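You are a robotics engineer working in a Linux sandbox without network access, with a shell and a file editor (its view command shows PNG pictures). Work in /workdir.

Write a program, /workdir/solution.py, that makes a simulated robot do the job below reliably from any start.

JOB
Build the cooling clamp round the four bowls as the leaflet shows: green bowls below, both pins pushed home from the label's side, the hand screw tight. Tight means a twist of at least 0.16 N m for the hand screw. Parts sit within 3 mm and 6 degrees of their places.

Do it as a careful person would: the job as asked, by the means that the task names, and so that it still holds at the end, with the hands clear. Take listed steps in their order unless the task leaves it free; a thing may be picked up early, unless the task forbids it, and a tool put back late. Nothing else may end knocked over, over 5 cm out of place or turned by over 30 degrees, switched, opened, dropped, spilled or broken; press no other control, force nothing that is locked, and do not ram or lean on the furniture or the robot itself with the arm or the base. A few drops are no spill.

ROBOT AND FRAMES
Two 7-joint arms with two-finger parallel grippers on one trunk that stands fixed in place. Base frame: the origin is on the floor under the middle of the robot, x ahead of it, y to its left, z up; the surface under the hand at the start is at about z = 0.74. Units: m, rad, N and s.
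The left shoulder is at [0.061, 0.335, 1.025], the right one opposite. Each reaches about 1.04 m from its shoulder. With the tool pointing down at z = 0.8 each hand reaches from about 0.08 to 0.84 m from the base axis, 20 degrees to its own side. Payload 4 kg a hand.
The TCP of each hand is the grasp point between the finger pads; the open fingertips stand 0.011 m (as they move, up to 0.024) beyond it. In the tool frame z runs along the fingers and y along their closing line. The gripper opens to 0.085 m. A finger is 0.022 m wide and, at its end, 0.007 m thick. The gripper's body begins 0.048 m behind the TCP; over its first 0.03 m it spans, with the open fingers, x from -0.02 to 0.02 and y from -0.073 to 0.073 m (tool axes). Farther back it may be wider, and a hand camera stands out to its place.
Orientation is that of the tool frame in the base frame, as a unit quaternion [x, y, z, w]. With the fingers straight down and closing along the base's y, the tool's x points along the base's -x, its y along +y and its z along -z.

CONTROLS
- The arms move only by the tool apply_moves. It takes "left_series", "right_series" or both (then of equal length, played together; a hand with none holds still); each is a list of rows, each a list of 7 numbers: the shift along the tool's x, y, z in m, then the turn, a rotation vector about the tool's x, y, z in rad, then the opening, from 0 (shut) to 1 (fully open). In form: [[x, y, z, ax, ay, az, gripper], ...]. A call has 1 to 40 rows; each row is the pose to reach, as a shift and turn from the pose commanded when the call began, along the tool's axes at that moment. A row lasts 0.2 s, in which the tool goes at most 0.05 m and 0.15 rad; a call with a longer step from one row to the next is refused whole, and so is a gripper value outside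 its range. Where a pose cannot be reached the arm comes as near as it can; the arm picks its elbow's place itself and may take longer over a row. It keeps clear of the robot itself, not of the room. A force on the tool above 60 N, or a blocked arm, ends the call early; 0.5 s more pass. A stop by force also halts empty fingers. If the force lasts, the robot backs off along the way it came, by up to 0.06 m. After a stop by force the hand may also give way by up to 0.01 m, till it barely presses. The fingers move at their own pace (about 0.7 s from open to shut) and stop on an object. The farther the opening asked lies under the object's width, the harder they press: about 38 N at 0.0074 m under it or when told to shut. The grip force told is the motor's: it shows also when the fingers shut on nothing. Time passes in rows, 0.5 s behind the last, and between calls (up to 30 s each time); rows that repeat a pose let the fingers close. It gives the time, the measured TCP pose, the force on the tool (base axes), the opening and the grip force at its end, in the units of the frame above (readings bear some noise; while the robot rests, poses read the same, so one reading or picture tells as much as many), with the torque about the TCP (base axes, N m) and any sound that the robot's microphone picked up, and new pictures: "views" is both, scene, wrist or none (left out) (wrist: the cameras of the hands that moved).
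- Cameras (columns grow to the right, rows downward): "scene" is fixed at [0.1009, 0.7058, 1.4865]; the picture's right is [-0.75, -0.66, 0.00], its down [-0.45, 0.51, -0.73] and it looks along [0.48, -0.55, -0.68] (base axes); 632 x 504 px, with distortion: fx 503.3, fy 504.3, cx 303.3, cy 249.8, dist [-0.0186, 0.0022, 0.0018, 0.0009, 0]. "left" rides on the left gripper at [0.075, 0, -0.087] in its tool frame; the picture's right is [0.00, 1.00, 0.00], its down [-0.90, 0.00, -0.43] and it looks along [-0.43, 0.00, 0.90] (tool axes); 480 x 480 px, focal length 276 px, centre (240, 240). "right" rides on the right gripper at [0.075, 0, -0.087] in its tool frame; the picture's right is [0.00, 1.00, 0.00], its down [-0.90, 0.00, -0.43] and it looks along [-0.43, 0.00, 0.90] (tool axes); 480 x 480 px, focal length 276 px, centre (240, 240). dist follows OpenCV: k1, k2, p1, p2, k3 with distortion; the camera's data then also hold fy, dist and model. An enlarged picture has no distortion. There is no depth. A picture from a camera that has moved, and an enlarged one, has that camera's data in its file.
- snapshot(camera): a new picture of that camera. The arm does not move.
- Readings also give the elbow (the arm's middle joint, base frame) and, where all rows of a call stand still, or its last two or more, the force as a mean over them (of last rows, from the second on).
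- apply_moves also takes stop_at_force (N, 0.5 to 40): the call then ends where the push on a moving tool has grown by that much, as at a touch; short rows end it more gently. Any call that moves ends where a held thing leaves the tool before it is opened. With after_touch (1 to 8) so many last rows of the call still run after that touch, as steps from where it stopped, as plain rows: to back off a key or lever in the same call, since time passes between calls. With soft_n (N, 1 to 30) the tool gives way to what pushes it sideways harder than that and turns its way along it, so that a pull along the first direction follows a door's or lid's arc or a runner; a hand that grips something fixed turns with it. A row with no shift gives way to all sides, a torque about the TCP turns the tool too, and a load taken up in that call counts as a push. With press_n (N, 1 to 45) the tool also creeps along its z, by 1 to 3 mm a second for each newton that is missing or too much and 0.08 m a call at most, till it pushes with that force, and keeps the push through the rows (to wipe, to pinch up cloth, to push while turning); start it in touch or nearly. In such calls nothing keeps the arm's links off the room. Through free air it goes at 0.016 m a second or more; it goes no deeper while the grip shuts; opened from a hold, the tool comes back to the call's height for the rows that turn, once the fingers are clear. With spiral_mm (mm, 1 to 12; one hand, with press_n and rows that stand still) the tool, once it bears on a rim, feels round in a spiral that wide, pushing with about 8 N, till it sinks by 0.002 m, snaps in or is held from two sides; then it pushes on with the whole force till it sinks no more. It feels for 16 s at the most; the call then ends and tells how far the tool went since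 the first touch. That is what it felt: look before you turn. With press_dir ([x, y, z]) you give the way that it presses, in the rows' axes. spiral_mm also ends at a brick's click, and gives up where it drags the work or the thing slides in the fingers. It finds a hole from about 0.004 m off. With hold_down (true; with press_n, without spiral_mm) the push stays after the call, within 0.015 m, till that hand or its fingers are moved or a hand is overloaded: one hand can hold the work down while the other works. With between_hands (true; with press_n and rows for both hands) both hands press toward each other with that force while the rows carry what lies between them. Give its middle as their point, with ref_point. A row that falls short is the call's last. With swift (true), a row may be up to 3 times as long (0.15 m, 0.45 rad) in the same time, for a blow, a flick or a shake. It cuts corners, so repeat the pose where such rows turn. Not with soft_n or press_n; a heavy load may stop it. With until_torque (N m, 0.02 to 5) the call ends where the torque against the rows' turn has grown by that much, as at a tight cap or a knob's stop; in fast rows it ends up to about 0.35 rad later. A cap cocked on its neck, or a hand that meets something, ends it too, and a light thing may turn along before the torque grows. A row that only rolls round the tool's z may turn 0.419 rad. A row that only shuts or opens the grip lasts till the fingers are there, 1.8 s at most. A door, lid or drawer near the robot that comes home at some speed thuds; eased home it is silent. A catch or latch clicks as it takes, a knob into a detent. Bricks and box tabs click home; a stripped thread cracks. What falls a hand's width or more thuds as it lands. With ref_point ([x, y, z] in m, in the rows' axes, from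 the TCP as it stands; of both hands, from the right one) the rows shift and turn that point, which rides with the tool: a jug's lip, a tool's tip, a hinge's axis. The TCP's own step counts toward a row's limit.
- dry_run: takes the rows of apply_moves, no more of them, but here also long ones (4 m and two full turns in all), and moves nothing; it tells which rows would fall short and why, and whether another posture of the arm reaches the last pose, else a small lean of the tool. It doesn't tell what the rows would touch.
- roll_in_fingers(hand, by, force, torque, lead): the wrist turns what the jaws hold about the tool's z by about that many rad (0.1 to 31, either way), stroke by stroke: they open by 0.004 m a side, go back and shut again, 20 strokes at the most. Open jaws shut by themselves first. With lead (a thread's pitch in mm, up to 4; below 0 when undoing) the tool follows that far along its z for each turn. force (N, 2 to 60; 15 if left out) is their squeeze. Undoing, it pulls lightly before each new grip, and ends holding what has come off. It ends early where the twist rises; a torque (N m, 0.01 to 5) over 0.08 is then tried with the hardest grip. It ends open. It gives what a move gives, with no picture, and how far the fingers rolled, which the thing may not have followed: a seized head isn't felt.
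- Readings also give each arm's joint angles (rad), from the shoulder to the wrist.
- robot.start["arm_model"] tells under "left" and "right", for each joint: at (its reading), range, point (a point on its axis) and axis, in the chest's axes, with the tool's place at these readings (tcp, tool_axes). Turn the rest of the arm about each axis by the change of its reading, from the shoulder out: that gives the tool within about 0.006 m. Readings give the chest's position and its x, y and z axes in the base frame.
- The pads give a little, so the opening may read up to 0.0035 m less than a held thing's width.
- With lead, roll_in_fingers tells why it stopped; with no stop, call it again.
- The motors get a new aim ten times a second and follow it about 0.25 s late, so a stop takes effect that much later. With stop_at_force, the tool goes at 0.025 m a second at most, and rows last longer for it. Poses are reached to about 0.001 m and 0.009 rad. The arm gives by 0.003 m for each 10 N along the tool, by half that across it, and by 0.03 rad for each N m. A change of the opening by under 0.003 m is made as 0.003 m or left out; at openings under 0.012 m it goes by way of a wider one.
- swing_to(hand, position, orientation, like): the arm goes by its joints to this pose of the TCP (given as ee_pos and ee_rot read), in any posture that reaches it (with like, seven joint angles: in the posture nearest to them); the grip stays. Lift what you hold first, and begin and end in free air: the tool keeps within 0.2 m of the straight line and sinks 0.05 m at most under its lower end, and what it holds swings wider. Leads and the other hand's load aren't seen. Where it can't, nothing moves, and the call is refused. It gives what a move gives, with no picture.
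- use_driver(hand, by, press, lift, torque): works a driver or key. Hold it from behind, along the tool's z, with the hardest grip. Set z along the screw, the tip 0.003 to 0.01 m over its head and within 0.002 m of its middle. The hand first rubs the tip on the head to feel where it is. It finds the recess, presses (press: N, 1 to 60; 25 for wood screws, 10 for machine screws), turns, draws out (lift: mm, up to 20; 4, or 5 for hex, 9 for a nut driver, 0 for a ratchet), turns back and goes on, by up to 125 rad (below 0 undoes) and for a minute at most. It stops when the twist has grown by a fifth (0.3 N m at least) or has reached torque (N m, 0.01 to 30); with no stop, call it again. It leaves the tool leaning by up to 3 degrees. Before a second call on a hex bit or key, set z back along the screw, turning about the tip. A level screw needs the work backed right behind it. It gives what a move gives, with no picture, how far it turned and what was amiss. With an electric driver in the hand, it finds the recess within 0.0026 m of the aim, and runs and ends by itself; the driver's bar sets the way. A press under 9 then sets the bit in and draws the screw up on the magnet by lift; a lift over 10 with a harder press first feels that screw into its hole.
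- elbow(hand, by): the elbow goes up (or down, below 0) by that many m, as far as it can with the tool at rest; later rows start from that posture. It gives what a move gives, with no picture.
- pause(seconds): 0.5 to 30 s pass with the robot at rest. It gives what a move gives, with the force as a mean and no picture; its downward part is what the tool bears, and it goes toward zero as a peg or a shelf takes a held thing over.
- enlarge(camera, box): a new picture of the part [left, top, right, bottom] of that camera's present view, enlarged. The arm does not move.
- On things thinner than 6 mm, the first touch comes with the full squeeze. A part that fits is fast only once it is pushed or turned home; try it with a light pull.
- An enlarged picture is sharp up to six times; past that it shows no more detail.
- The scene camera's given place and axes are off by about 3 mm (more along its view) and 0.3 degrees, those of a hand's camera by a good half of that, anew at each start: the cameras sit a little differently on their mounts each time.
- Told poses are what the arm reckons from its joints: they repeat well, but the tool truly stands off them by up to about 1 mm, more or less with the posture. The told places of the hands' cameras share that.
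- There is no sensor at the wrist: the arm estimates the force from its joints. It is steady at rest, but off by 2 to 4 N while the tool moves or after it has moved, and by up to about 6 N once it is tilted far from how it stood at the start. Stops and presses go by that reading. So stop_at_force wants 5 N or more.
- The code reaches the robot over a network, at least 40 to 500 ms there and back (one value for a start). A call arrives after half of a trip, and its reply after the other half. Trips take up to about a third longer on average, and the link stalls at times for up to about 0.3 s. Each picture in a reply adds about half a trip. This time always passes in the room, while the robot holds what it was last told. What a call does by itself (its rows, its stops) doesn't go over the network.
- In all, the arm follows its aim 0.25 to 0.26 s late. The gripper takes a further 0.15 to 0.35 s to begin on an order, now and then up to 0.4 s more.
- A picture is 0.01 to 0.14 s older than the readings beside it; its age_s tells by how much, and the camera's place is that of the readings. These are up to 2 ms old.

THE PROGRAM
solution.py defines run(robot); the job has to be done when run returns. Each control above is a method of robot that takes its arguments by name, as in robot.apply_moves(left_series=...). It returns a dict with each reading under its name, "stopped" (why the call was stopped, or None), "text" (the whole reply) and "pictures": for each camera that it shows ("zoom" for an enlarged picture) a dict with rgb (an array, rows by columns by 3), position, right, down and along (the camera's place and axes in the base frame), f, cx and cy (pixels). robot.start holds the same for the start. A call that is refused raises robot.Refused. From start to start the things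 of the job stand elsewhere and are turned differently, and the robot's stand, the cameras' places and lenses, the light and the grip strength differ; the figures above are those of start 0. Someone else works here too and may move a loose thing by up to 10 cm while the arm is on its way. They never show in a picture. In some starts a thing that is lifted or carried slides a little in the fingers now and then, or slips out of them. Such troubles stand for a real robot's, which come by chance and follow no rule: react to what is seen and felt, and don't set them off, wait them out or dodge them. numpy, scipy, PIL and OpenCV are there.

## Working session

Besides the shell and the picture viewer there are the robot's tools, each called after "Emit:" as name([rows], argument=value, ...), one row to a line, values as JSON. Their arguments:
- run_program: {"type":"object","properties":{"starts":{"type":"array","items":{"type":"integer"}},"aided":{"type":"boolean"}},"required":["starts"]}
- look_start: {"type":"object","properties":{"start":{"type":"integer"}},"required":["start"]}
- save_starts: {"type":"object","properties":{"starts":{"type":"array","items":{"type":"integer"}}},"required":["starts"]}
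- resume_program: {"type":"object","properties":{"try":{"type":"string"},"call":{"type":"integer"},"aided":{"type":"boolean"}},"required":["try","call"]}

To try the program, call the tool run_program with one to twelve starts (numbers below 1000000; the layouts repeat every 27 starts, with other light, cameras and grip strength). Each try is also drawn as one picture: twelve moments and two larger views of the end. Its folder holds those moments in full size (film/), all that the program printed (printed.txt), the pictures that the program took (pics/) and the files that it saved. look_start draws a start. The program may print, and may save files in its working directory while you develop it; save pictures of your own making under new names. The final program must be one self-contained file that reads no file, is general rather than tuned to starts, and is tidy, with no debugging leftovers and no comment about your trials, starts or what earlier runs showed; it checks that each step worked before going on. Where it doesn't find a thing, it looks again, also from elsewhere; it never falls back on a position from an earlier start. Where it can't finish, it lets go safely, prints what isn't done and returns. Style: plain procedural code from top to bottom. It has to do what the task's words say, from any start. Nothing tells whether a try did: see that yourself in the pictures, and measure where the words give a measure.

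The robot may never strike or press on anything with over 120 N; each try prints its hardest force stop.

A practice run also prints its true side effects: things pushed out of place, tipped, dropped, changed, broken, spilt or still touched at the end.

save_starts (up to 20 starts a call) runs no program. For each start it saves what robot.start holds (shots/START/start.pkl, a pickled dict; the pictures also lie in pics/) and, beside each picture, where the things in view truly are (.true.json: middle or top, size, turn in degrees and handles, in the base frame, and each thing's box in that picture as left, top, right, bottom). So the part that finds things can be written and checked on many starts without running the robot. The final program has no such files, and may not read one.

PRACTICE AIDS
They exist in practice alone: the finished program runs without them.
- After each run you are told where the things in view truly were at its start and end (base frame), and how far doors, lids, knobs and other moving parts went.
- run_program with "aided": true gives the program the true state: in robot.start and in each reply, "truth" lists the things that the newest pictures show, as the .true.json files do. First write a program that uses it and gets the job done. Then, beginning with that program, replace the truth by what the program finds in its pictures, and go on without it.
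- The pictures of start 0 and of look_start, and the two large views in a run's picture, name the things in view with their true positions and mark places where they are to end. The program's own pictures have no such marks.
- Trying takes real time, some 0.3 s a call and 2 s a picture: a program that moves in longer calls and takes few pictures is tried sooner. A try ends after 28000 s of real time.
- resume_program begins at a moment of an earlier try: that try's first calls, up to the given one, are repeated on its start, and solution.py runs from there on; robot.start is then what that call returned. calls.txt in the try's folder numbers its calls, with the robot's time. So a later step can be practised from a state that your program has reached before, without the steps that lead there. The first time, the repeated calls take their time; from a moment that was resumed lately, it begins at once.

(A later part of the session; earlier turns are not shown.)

```bash
cd /workdir; ls; wc dev/src/*.py; cat dev/src/a_core.py dev/src/b_models.py
```

```text
__pycache__
dev
mont.py
pics
runs
shots
solution.py
start0
summ.py
  269  1500 11742 dev/src/a_core.py
  148   815  6421 dev/src/b_models.py
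   77   578  4473 dev/src/c_find.py
  309  1728 14219 dev/src/d_motion.py
  328  2137 16345 dev/src/e_stock.py
  661  3735 30958 dev/src/f_steps.py
 1792 10493 84158 total
"""Builds the cooling clamp: rods, bowls, former, yoke, pins and hand screw, in the leaflet's order."""

import contextlib
import itertools

import cv2
import numpy as np
from scipy.spatial import ConvexHull
from scipy.spatial.transform import Rotation

X, Y, Z = np.eye(3)

# What the program knows about the robot and the room at the moment.
state = {}


# ---------------------------------------------------------------- geometry

def unit(vector):
    return vector / np.linalg.norm(vector, axis=-1, keepdims=True)


def turn(axis, degrees):
    return Rotation.from_rotvec(np.radians(degrees) * np.asarray(axis, float)).as_matrix()


def heading(degrees):
    return np.array([np.cos(np.radians(degrees)), np.sin(np.radians(degrees)), 0.0])


def bearing(vector):
    return np.degrees(np.arctan2(vector[1], vector[0]))


def wrapped(angle, period=360.0):
    return (angle + period / 2) % period - period / 2


def flat(vector):
    return np.hypot(vector[0], vector[1])


def frame(position, axes=None):
    pose = np.eye(4)
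    pose[:3, 3] = position
    if axes is not None:
        pose[:3, :3] = axes
    return pose


def carry(pose, points):
    return np.asarray(points, float) @ pose[:3, :3].T + pose[:3, 3]


def tilt(pose):
    return np.degrees(np.arccos(np.clip(pose[2, 2], -1, 1)))


def faces_of(solid):
    """The planes round a solid, which is the hull of its points, as rows of an outward normal and an offset."""
    return np.unique(ConvexHull(solid).equations.round(6), axis=0)


# ---------------------------------------------------------------- pictures

def colours(rgb):
    """Brightness, red over green and blue over green, all as logarithms."""
    logs = np.log(np.asarray(rgb, np.float32) + 8)
    return np.dstack([logs.mean(2), logs[..., 0] - logs[..., 1], logs[..., 2] - logs[..., 1]])


def grey_level(rgb):
    """The colour of the plain grey table top, which serves as the white balance."""
    colour = colours(cv2.blur(rgb, (5, 5)))[:260].reshape(-1, 3)
    grey = colour[(np.abs(colour[:, 1]) < 0.12) & (np.abs(colour[:, 2] + 0.06) < 0.15) & (colour[:, 0] > 4.2)]
    return np.median(grey, axis=0) if len(grey) > 500 else np.array([4.9, -0.02, -0.07])


def make_view(picture, grey, eye):
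    """A picture ready for measuring. "cover" holds 1 / depth of whatever is known to block each pixel."""
    return {"colour": colours(picture["rgb"]) - grey.astype(np.float32),
            "cover": np.zeros(picture["rgb"].shape[:2], np.float32),
            "eye": np.array(eye),
            "axes": unit(np.array([picture["right"], picture["down"], picture["along"]], float)),
            "f": picture["f"], "centre": np.array([picture["cx"], picture["cy"]]) - 0.5}


def project(view, points):
    local = (np.asarray(points) - view["eye"]) @ view["axes"].T
    return view["centre"] + view["f"] * local[..., :2] / np.maximum(local[..., 2:], 0.01)


def sample(image, pixels):
    pixels = np.asarray(pixels, np.float32)
    grid = pixels.reshape(-1, pixels.shape[-2], 2)
    values = cv2.remap(image, grid[..., 0], grid[..., 1], cv2.INTER_LINEAR, borderMode=cv2.BORDER_REPLICATE)
    return values.reshape(pixels.shape[:-1] + image.shape[2:])


def nearest(image, pixels):
    column, row = np.moveaxis(np.rint(pixels).astype(int), -1, 0)
    return image[row.clip(0, image.shape[0] - 1), column.clip(0, image.shape[1] - 1)]


def visible(view, points, pixels):
    inside = np.all((pixels > 3) & (pixels < np.array(view["cover"].shape[::-1]) - 4), axis=-1)
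    depth = (points - view["eye"]) @ view["axes"][2]
    return inside & (depth > 0.01) & (nearest(view["cover"], pixels) * (depth - 0.003) < 1)


def pixels_inside(shape, corners):
    """The rows and columns of the pixels within the hull of the corners."""
    hull = cv2.convexHull(np.rint(corners).clip(-20000, 20000).astype(np.int32))
    return np.nonzero(cv2.fillConvexPoly(np.zeros(shape, np.uint8), hull, 1))


def behind(view, solids):
    """The view with these solids added to its cover."""
    cover = view["cover"].copy()
    for solid in solids:
        local = (solid - view["eye"]) @ view["axes"].T
        if np.sum(local[:, 2] > 0.02) > 2:
            rows, columns = pixels_inside(cover.shape, project(view, solid[local[:, 2] > 0.02]))
            rays = np.c_[(np.c_[columns, rows] - view["centre"]) / view["f"], np.ones(len(rows))]
            faces = faces_of(local)
            fronts = faces[faces[:, 3] > 0]
            nearness = (rays @ (fronts[:, :3] / -fronts[:, 3:]).T).min(1, initial=50)
            cover[rows, columns] = np.maximum(cover[rows, columns], nearness)
    return {**view, "cover": cover}


# ---------------------------------------------------------------- fitting outlines to pictures
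# An outline is an array with one row for each point on an edge: the point, the edge's direction, and
# the mix of colours that is stronger on the edge's left than on its right (zero for any contrast).

ANY, DARK, BLACK = (0, 0, 0), (-0.7, 0, 0), (-0.6, -0.5, 0.4)
BLUE, RED, GREEN, YELLOW = (0, -0.7, 0.7), (0, 1, 0), (0, -0.8, -0.3), (0, 0, -0.8)
PALE, PALE_ON_BLUE, BRASS_ON_RED = (0.3, -0.7, 0.7), (0.4, 0.6, 0), (0.2, -0.6, -0.6)


def edge(start, end, mix, count):
    start, end = np.asarray(start, float), np.asarray(end, float)
    points = start + np.linspace(0.08, 0.92, count)[:, None] * (end - start)
    return np.hstack([points, np.tile([*unit(end - start), *mix], (count, 1))])


def loop(points, mix):
    """A closed curve that runs anticlockwise as seen from above."""
    directions = unit(np.roll(points, -1, 0) - np.roll(points, 1, 0))
    return np.hstack([points, directions, np.tile(mix, (len(points), 1))])


def circle(centre, radius, mix, count):
    angles = np.arange(count) * 2 * np.pi / count
    return loop(centre + np.reshape(radius, (-1, 1)) * np.c_[np.cos(angles), np.sin(angles), 0 * angles], mix)


def rectangle(centre, half_x, half_y, mix, step):
    c = np.add(centre, np.array([[1, -1, 0], [1, 1, 0], [-1, 1, 0], [-1, -1, 0]]) * [half_x, half_y, 0])
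    return np.vstack([edge(c[i - 1], c[i], mix, 2 + int(flat(c[i] - c[i - 1]) / step)) for i in range(4)])


def prism_ends(eye, section, bottom, top):
    """The stretches of an upright prism's two end faces that bound it as the eye sees it."""
    front = np.sum((eye - section[:, :3]) * np.cross(section[:, 3:6], Z), axis=1) > 0
    ends = []
    for height, face_shows in ((top, eye[2] > top), (bottom, eye[2] < bottom)):
        rows = section[front != face_shows].copy()
        rows[:, 2] = height
        rows[:, 3:6] *= 1 if eye[2] > height else -1
        ends.append(rows)
    return np.vstack(ends)


def cylinder_sides(eye, radius, bottom, top, mix, count):
    """The two sides of a cylinder round the z axis as the eye sees them."""
    toward = unit(eye * [1, 1, 0] + 1e-9)
    sine = min(radius / (flat(eye) + 1e-9), 0.99)
    right = radius * (sine * toward + np.sqrt(1 - sine ** 2) * np.cross(Z, toward))
    left = 2 * radius * sine * toward - right
    return np.vstack([edge(bottom * Z + right, top * Z + right, mix, count),
                      edge(top * Z + left, bottom * Z + left, mix, count)])


def edge_profiles(view, pixels, normals, mixes, reach):
    """For each point of an outline, the contrast at the steps of a line across it."""
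    step = max(reach / 16, 0.5)
    colour = cv2.GaussianBlur(view["colour"], (0, 0), max(0.7, 0.7 * step))
    steps = np.arange(-18, 19) * step
    along = normals[:, ::-1] * [1, -1] * max(step, 1.0)
    across = pixels[:, None] + steps[:, None] * normals[:, None]
    lines = np.mean([sample(colour, across + k * along[:, None]) for k in (-2, -1, 0, 1, 2)], axis=0)
    drop = lines[:, :-4] + lines[:, 1:-3] - lines[:, 3:-1] - lines[:, 4:]
    contrast = np.where(mixes.any(1)[:, None], np.einsum("ntc,nc->nt", drop, mixes).clip(0),
                        np.linalg.norm(drop * [0.7, 1, 1], axis=2))
    return contrast / 2, step


def nudged(pose, moves):
    """The pose after a shift (first three numbers) and a turn about its origin (last three)."""
    return frame(pose[:3, 3] + moves[:3], Rotation.from_rotvec(moves[3:]).as_matrix() @ pose[:3, :3])


def freedoms(shifts, turns=()):
    """The ways in which a pose may be wrong: shifts in m and turns in degrees, each as a vector."""
    return np.array([[*s, 0, 0, 0] for s in shifts] + [[0, 0, 0, *np.radians(t)] for t in turns])


def edge_evidence(views, outline, pose, ways, spread):
    """Contrast profiles across the outline, and how many steps each way of moving shifts each point."""
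    profiles, slopes, sizes = [], [], []
    for view in views:
        rows = outline(carry(np.linalg.inv(pose), view["eye"]))
        points = carry(pose, rows[:, :3])
        pixels = project(view, points)
        seen = visible(view, points, pixels)
        if seen.sum() < 4:
            continue
        rows, points, pixels = rows[seen], points[seen], pixels[seen]
        directions = unit(project(view, points + 1e-4 * rows[:, 3:6] @ pose[:3, :3].T) - pixels)
        normals = directions[:, ::-1] * [-1, 1]
        moved = [project(view, carry(nudged(pose, 0.01 * way), rows[:, :3])) for way in ways]
        slope = np.einsum("wnc,nc->nw", 100 * (moved - pixels), normals)
        reach = np.clip(1.3 * np.percentile(np.linalg.norm(slope * spread, axis=1), 85), 5, 120)
        contrast, step = edge_profiles(view, pixels, normals, rows[:, 6:], reach)
        profiles.append(contrast)
        slopes.append(slope / step)
        sizes.append(step * np.linalg.norm(points - view["eye"], axis=1) / view["f"])
    if sum(map(len, profiles)) < 12:
        return None
    return np.vstack(profiles), np.vstack(slopes), np.concatenate(sizes)


def fit(views, outline, pose, ways, faint=0.06, slack=0.0006):
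    """Moves a part's outline onto the edges in the views.

    Gives the pose, and the share of the outline in sight that lies within `slack` of an edge
    with more than the contrast `faint`.
    """
    dice = np.random.default_rng(0)
    total = np.zeros(len(ways))
    support = 0.0
    for spread in (1.0, 0.4, 0.15, 0.0, 0.0):
        evidence = edge_evidence(views, outline, pose, ways, spread)
        if evidence is None:
            return pose, 0.0
        contrast, slopes, sizes = evidence
        rows = np.arange(len(contrast))
        move = np.zeros(len(ways))
        if spread:
            merit = np.pad(contrast / (contrast + 0.1 * contrast.max(1, keepdims=True) + faint), ((0, 0), (1, 1)))
            for width in spread * np.array([0.6, 0.3, 0.12, 0.05]):
                trials = move + np.vstack([np.zeros(len(ways)), dice.normal(0, width, (700, len(ways)))])
                places = np.clip(np.rint(trials @ slopes.T + 17), 0, 34).astype(int)
                move = trials[np.argmax(merit[rows, places].mean(1) - 0.01 * ((total + trials) ** 2).sum(1))]
        else:
            peak = np.argmax(contrast * np.exp(-0.5 * ((np.arange(33) - 16) / 4.0) ** 2), axis=1).clip(1, 31)
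            before, top, after = (contrast[rows, peak + k] for k in (-1, 0, 1))
            offsets = peak - 16 + (0.5 * (after - before) / np.maximum(2 * top - before - after, 1e-6)).clip(-1, 1)
            clear = (top > faint) * top / (top + 2 * faint)
            allowed = np.maximum(2.5, slack / sizes)
            for _ in range(6):
                misses = offsets - slopes @ move
                weighted = slopes.T * clear * np.clip(1 - (misses / (1.5 * allowed)) ** 2, 0, 1) ** 2 / allowed ** 2
                move = np.linalg.solve(weighted @ slopes + np.eye(len(ways)), weighted @ offsets - total)
            support = np.mean((top > faint) & (np.abs(misses) < allowed))
        pose = nudged(pose, move @ ways)
        total += move
    return pose, support


# ---------------------------------------------------------------- outlines of the parts

SOCKETS = np.array([[1, -1, 0], [1, 1, 0], [-1, 1, 0], [-1, -1, 0]]) * 0.0515
POSTS = np.array([[0, -0.102, 0], [0, 0.102, 0]])
LABEL = (-0.0609, 0, -0.0003)


def pads_outline(eye):
    """The open finger pads in the tool's frame."""
    edges = []
    for side in (1, -1):
        shape = [((0.011, 0.0490, 0.0076), (0.011, 0.0435, 0.0076)),
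                 ((0.007, 0.0423, 0.0098), (-0.007, 0.0423, 0.0098)),
                 ((-0.011, 0.0429, 0.006), (-0.011, 0.0429, -0.022)),
                 ((0.011, 0.0442, 0.007), (0.011, 0.0442, -0.025)),
                 ((0.011, 0.0494, 0.007), (0.011, 0.0494, -0.025)),
                 ((0.011, 0.0495, -0.0265), (0.011, 0.0445, -0.0265))]
        edges += [edge(np.multiply(a, (1, side, 1)), np.multiply(b, (1, side, 1)), ANY, 10) for a, b in shape]
    return np.vstack(edges)


def base_outline(eye):
    """Origin: the middle of the plate's top. The label is on the side of -x."""
    edges = [prism_ends(eye, rectangle(0 * Z, 0.0716, 0.1215, BLUE, 0.007), -0.010, -0.0006),
             rectangle(LABEL, 0.0072, 0.0351, PALE_ON_BLUE, 0.007)]
    edges += [circle(socket + 0.0228 * Z, 0.005, DARK, 10) for socket in SOCKETS]
    edges += [rectangle(post + 0.1155 * Z, 0.0078, 0.0078, ANY, 0.0045) for post in POSTS]
    return np.vstack(edges)


def rod_outline(eye):
    """Origin: the middle of the lower end."""
    return np.vstack([cylinder_sides(eye, 0.005, 0.001, 0.074, ANY, 16),
                      prism_ends(eye, circle(0 * Z, 0.0047, ANY, 24), 0.0004, 0.0746)])


def standing_rod_outline(eye):
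    """A rod in its holder."""
    return np.vstack([cylinder_sides(eye, 0.005, 0.03, 0.074, ANY, 5), circle(0.0745 * Z, 0.0048, PALE, 20),
                      circle(0.0247 * Z, 0.013, ANY, 16)])


def green_outline(eye):
    """Origin: the middle of the rim."""
    return circle(0 * Z, 0.0656, GREEN, 72)


def gold_outline(eye):
    return circle(0 * Z, 0.0656, YELLOW, 72)


def former_outline(eye):
    """Origin: the middle of the knob's top."""
    return np.vstack([circle(-0.027 * Z, 0.052, ANY, 56), circle(0 * Z, 0.0168, ANY, 24)])


def yoke_outline(eye):
    """Origin: the middle of the top face, with y along the bar."""
    edges = [prism_ends(eye, rectangle(0 * Z, 0.0159, 0.1196, RED, 0.0065), -0.0138, -0.0003),
             circle(0 * Z, 0.0112, BRASS_ON_RED, 20)]
    return np.vstack(edges + [rectangle(post, 0.0087, 0.0087, ANY, 0.005) for post in POSTS])


def pin_outline(eye):
    """Origin: where the shaft leaves the head. The tip is on the side of -z."""
    return np.vstack([prism_ends(eye, circle(0 * Z, 0.0062, YELLOW, 20), 0.0002, 0.0168),
                      cylinder_sides(eye, 0.0064, 0, 0.016, YELLOW, 6),
                      cylinder_sides(eye, 0.003, -0.045, -0.004, ANY, 13),
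                      prism_ends(eye, circle(0 * Z, 0.0011, ANY, 10), -0.0499, -0.049)[5:]])


def screw_outline(eye):
    """Origin: the middle of the knob's top, with a lobe along x."""
    lobes = 0.0185 + 0.00136 * np.cos(np.arange(72) * np.pi / 6)
    return prism_ends(eye, circle(0 * Z, lobes, BLACK, 72), -0.0123, -0.0013)


def fallen_screw_outline(eye):
    """A screw on its side, whose lobes may point any way."""
    return np.vstack([prism_ends(eye, circle(0 * Z, 0.0186, BLACK, 28), -0.0123, -0.0013),
                      cylinder_sides(eye, 0.0186, -0.0123, -0.0013, BLACK, 3),
                      cylinder_sides(eye, 0.004, -0.041, -0.026, ANY, 6)])


# ---------------------------------------------------------------- the room that the parts take up

def drum(radius, bottom, top, centre=0 * Z, top_radius=None):
    return np.vstack([circle(centre + bottom * Z, radius, ANY, 16),
                      circle(centre + top * Z, top_radius or radius, ANY, 16)])[:, :3]


def block(low, high):
    return np.array(np.meshgrid(*zip(low, high))).reshape(3, -1).T


BOWL_SOLID = [drum(0.039, -0.033, 0.001, top_radius=0.068)]
SOLIDS = {
    "base": [block((-0.072, -0.122, -0.01), (0.072, 0.122, 0))]
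            + [block(post - (0.012, 0.012, 0), post + (0.012, 0.012, 0.082)) for post in POSTS]
            + [block(post + (-0.008, -0.008, 0.082), post + (0.008, 0.008, 0.116)) for post in POSTS]
            + [drum(0.011, 0, 0.024, socket) for socket in SOCKETS],
    "rod": [drum(0.0055, 0, 0.075)],
    "green bowl": BOWL_SOLID,
    "gold bowl": BOWL_SOLID,
    "former": [drum(0.036, -0.056, -0.027, top_radius=0.053), drum(0.0185, -0.027, 0)],
    "yoke": [block((-0.016, y, -0.014), (0.016, y + 0.04, 0)) for y in np.arange(-0.12, 0.1, 0.04)],
    "pin": [drum(0.007, 0, 0.018), drum(0.0035, -0.05, 0)],
    "screw": [drum(0.02, -0.014, 0), drum(0.0045, -0.042, -0.014)],
}


# The board, and the room behind it that is left to the leaflet, as they lie round the base at first.
SURROUNDINGS = [block((-0.09, -0.45, -0.03), (0.24, 0.45, -0.01))] + [
    block((0.247 + 0.02 * i, -0.3, -0.03), (0.44, 0.3, 0.012 + 0.034 * i)) for i in range(8)]
HOLDERS = {"rod": drum(0.013, 0, 0.025), "screw": drum(0.011, 0, 0.02),
           "pin": block((-0.012, -0.008, 0), (0.012, 0.008, 0.015))}


def solids_of(kind, pose):
    return [carry(pose, points) for points in SOLIDS[kind]]


def middle_of(kind, pose):
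    return np.vstack(solids_of(kind, pose)).mean(0)


def fingertip(gap):
    """How far the fingertips stand beyond the TCP."""
    return 0.0235 - 0.0125 * (gap / 0.085) ** 1.7


def finger_solids(gap):
    """The fingers and the palm in the tool's frame."""
    inner, tip = gap / 2, fingertip(gap)
    pad = block((-0.0115, inner, tip - 0.038), (0.0115, inner + 0.0075, tip))
    back = np.vstack([block((-0.008, inner + 0.005, tip - 0.014), (0.008, inner + 0.014, tip - 0.008)),
                      block((-0.014, inner, tip - 0.052), (0.014, inner + 0.022, tip - 0.036))])
    links = np.vstack([block((-0.02, inner, tip - 0.05), (0.02, inner + 0.033, tip - 0.047)),
                       block((-0.02, 0.005, -0.075), (0.02, 0.064 + 0.11 * gap, -0.06))])
    palm = block((-0.02, -0.03, -0.075), (0.02, 0.03, -0.048))
    return [part * [1, side, 1] for part in (pad, back, links) for side in (1, -1)] + [palm]


def hand_solids(gap):
    """The gripper with its camera and the wrist."""
    return finger_solids(gap) + [block((0.03, -0.046, -0.125), (0.098, 0.046, -0.083)), drum(0.046, -0.2, -0.085)]
```

```bash
cd /workdir; cat dev/src/c_find.py
```

```text
# ---------------------------------------------------------------- finding parts in a view

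# For each kind of part: its outline, a point on it, the colour that shows there (limits for brightness,
# red over green and blue over green), the faintest edge that counts, and how true the outline is (m).
LOOKS = {
    "base": (base_outline, (0, 0.09, 0), ((-2, 1), (-1, -0.17), (-0.08, 1)), 0.08, 0.0006),
    "rod": (rod_outline, (0, 0, 0.073), ((-1.2, 2), (-0.2, 0.15), (-0.28, 0.2)), 0.04, 0.0005),
    "green bowl": (green_outline, (0, 0, -0.01), ((-3, 2), (-2, -0.1), (-2, -0.1)), 0.1, 0.0014),
    "gold bowl": (gold_outline, (0, 0, -0.01), ((-3, 2), (0, 0.4), (-2, -0.42)), 0.08, 0.0014),
    "former": (former_outline, (0, 0, 0), ((-1.2, 0.5), (0.12, 0.45), (-0.62, -0.18)), 0.025, 0.0008),
    "yoke": (yoke_outline, (0, 0.05, 0), ((-2, 1), (0.55, 3), (-0.4, 1)), 0.1, 0.0006),
    "pin": (pin_outline, (0, 0, 0.009), ((-1, 1), (0.05, 0.45), (-3, -0.75)), 0.05, 0.0005),
    "screw": (screw_outline, (0, 0, -0.003), ((-3, -0.65), (-0.13, 0.13), (-0.17, 0.17)), 0.1, 0.0007),
}

# Rings (radius, height) on the round parts, and the share of them that has to show the part's colour.
BODIES = {"green bowl": (((0.058, -0.002), (0.048, -0.002)), 0.4), "gold bowl": (((0.058, -0.002), (0.048, -0.002)), 0.4),
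          "former": (((0.01, -0.002), (0.03, -0.027), (0.044, -0.027)), 0.8)}


def has_colour(view, kind, points):
    pixels = project(view, points)
    low, high = np.transpose(LOOKS[kind][2])
    colour = nearest(cv2.blur(view["colour"], (3, 3)), pixels)
    return visible(view, points, pixels) & np.all((colour > low) & (colour < high), axis=-1)


def has_body(view, kind, pose):
    """Tells the round parts apart, whose outlines are much alike, by the colour inside the outline."""
    if kind not in BODIES:
        return True
    rings, share = BODIES[kind]
    points = carry(pose, np.vstack([circle(height * Z, radius, ANY, 16)[:, :3] for radius, height in rings]))
    return has_colour(view, kind, points).sum() >= share * visible(view, points, project(view, points)).sum()


def scan(view, kind, outline, rests):
    """Slides the part over the work area in each of its resting poses and gives the best matches."""
    colour = cv2.GaussianBlur(view["colour"], (0, 0), 1.2)
    slope_x, slope_y = (cv2.Sobel(colour, cv2.CV_32F, dx, 1 - dx) / 2 for dx in (1, 0))
    step = 0.002 if kind in ("rod", "pin", "screw", "former") else 0.004
    grid = np.array(np.meshgrid(np.arange(*state["area"][0], step), np.arange(*state["area"][1], step), 0))
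    grid = grid.reshape(3, -1).T
    faint = LOOKS[kind][3]
    matches = []
    for rest in rests:
        shifts = grid[has_colour(view, kind, grid + carry(rest, LOOKS[kind][1]))]
        tiles = np.floor(shifts[:, 0] / 0.04) * 1000 + np.floor(shifts[:, 1] / 0.04)
        for tile in np.unique(tiles):
            here = shifts[tiles == tile]
            pose = frame(here.mean(0)) @ rest
            rows = outline(carry(np.linalg.inv(pose), view["eye"]))
            rows = rows[::1 + len(rows) // 70]
            middle = carry(pose, rows[:, :3])
            along = unit(project(view, middle + 1e-4 * rows[:, 3:6] @ pose[:3, :3].T) - project(view, middle))
            points = here[:, None] + carry(rest, rows[:, :3])
            pixels = project(view, points)
            dx, dy = nearest(slope_x, pixels), nearest(slope_y, pixels)
            across, lengthwise = dx * along[:, 1:] - dy * along[:, :1], dx * along[:, :1] + dy * along[:, 1:]
            mixes = rows[:, 6:]
            contrast = np.where(mixes.any(1), (across * mixes).sum(2) - np.abs((lengthwise * mixes).sum(2)),
                                np.linalg.norm(across, axis=2) - 1.5 * np.linalg.norm(lengthwise, axis=2)).clip(0)
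            seen = visible(view, points, pixels)
            score = (seen * contrast / (contrast + faint)).sum(1) / np.maximum(seen.sum(1), 0.7 * len(rows))
            matches.append((score.max(), frame(here[score.argmax()]) @ rest))
    best = []
    for score, pose in sorted(matches, key=lambda match: -match[0]):
        middle = middle_of(kind, pose)
        if score > 0.2 and len(best) < 8 and all(flat(middle - other) > 0.02 for other, _, _ in best):
            best.append((middle, score, pose))
    return [(score, pose) for _, score, pose in best]


def fit_part(views, kind, pose, ways, outline=None):
    return fit(views, outline or LOOKS[kind][0], pose, ways, *LOOKS[kind][3:])
```

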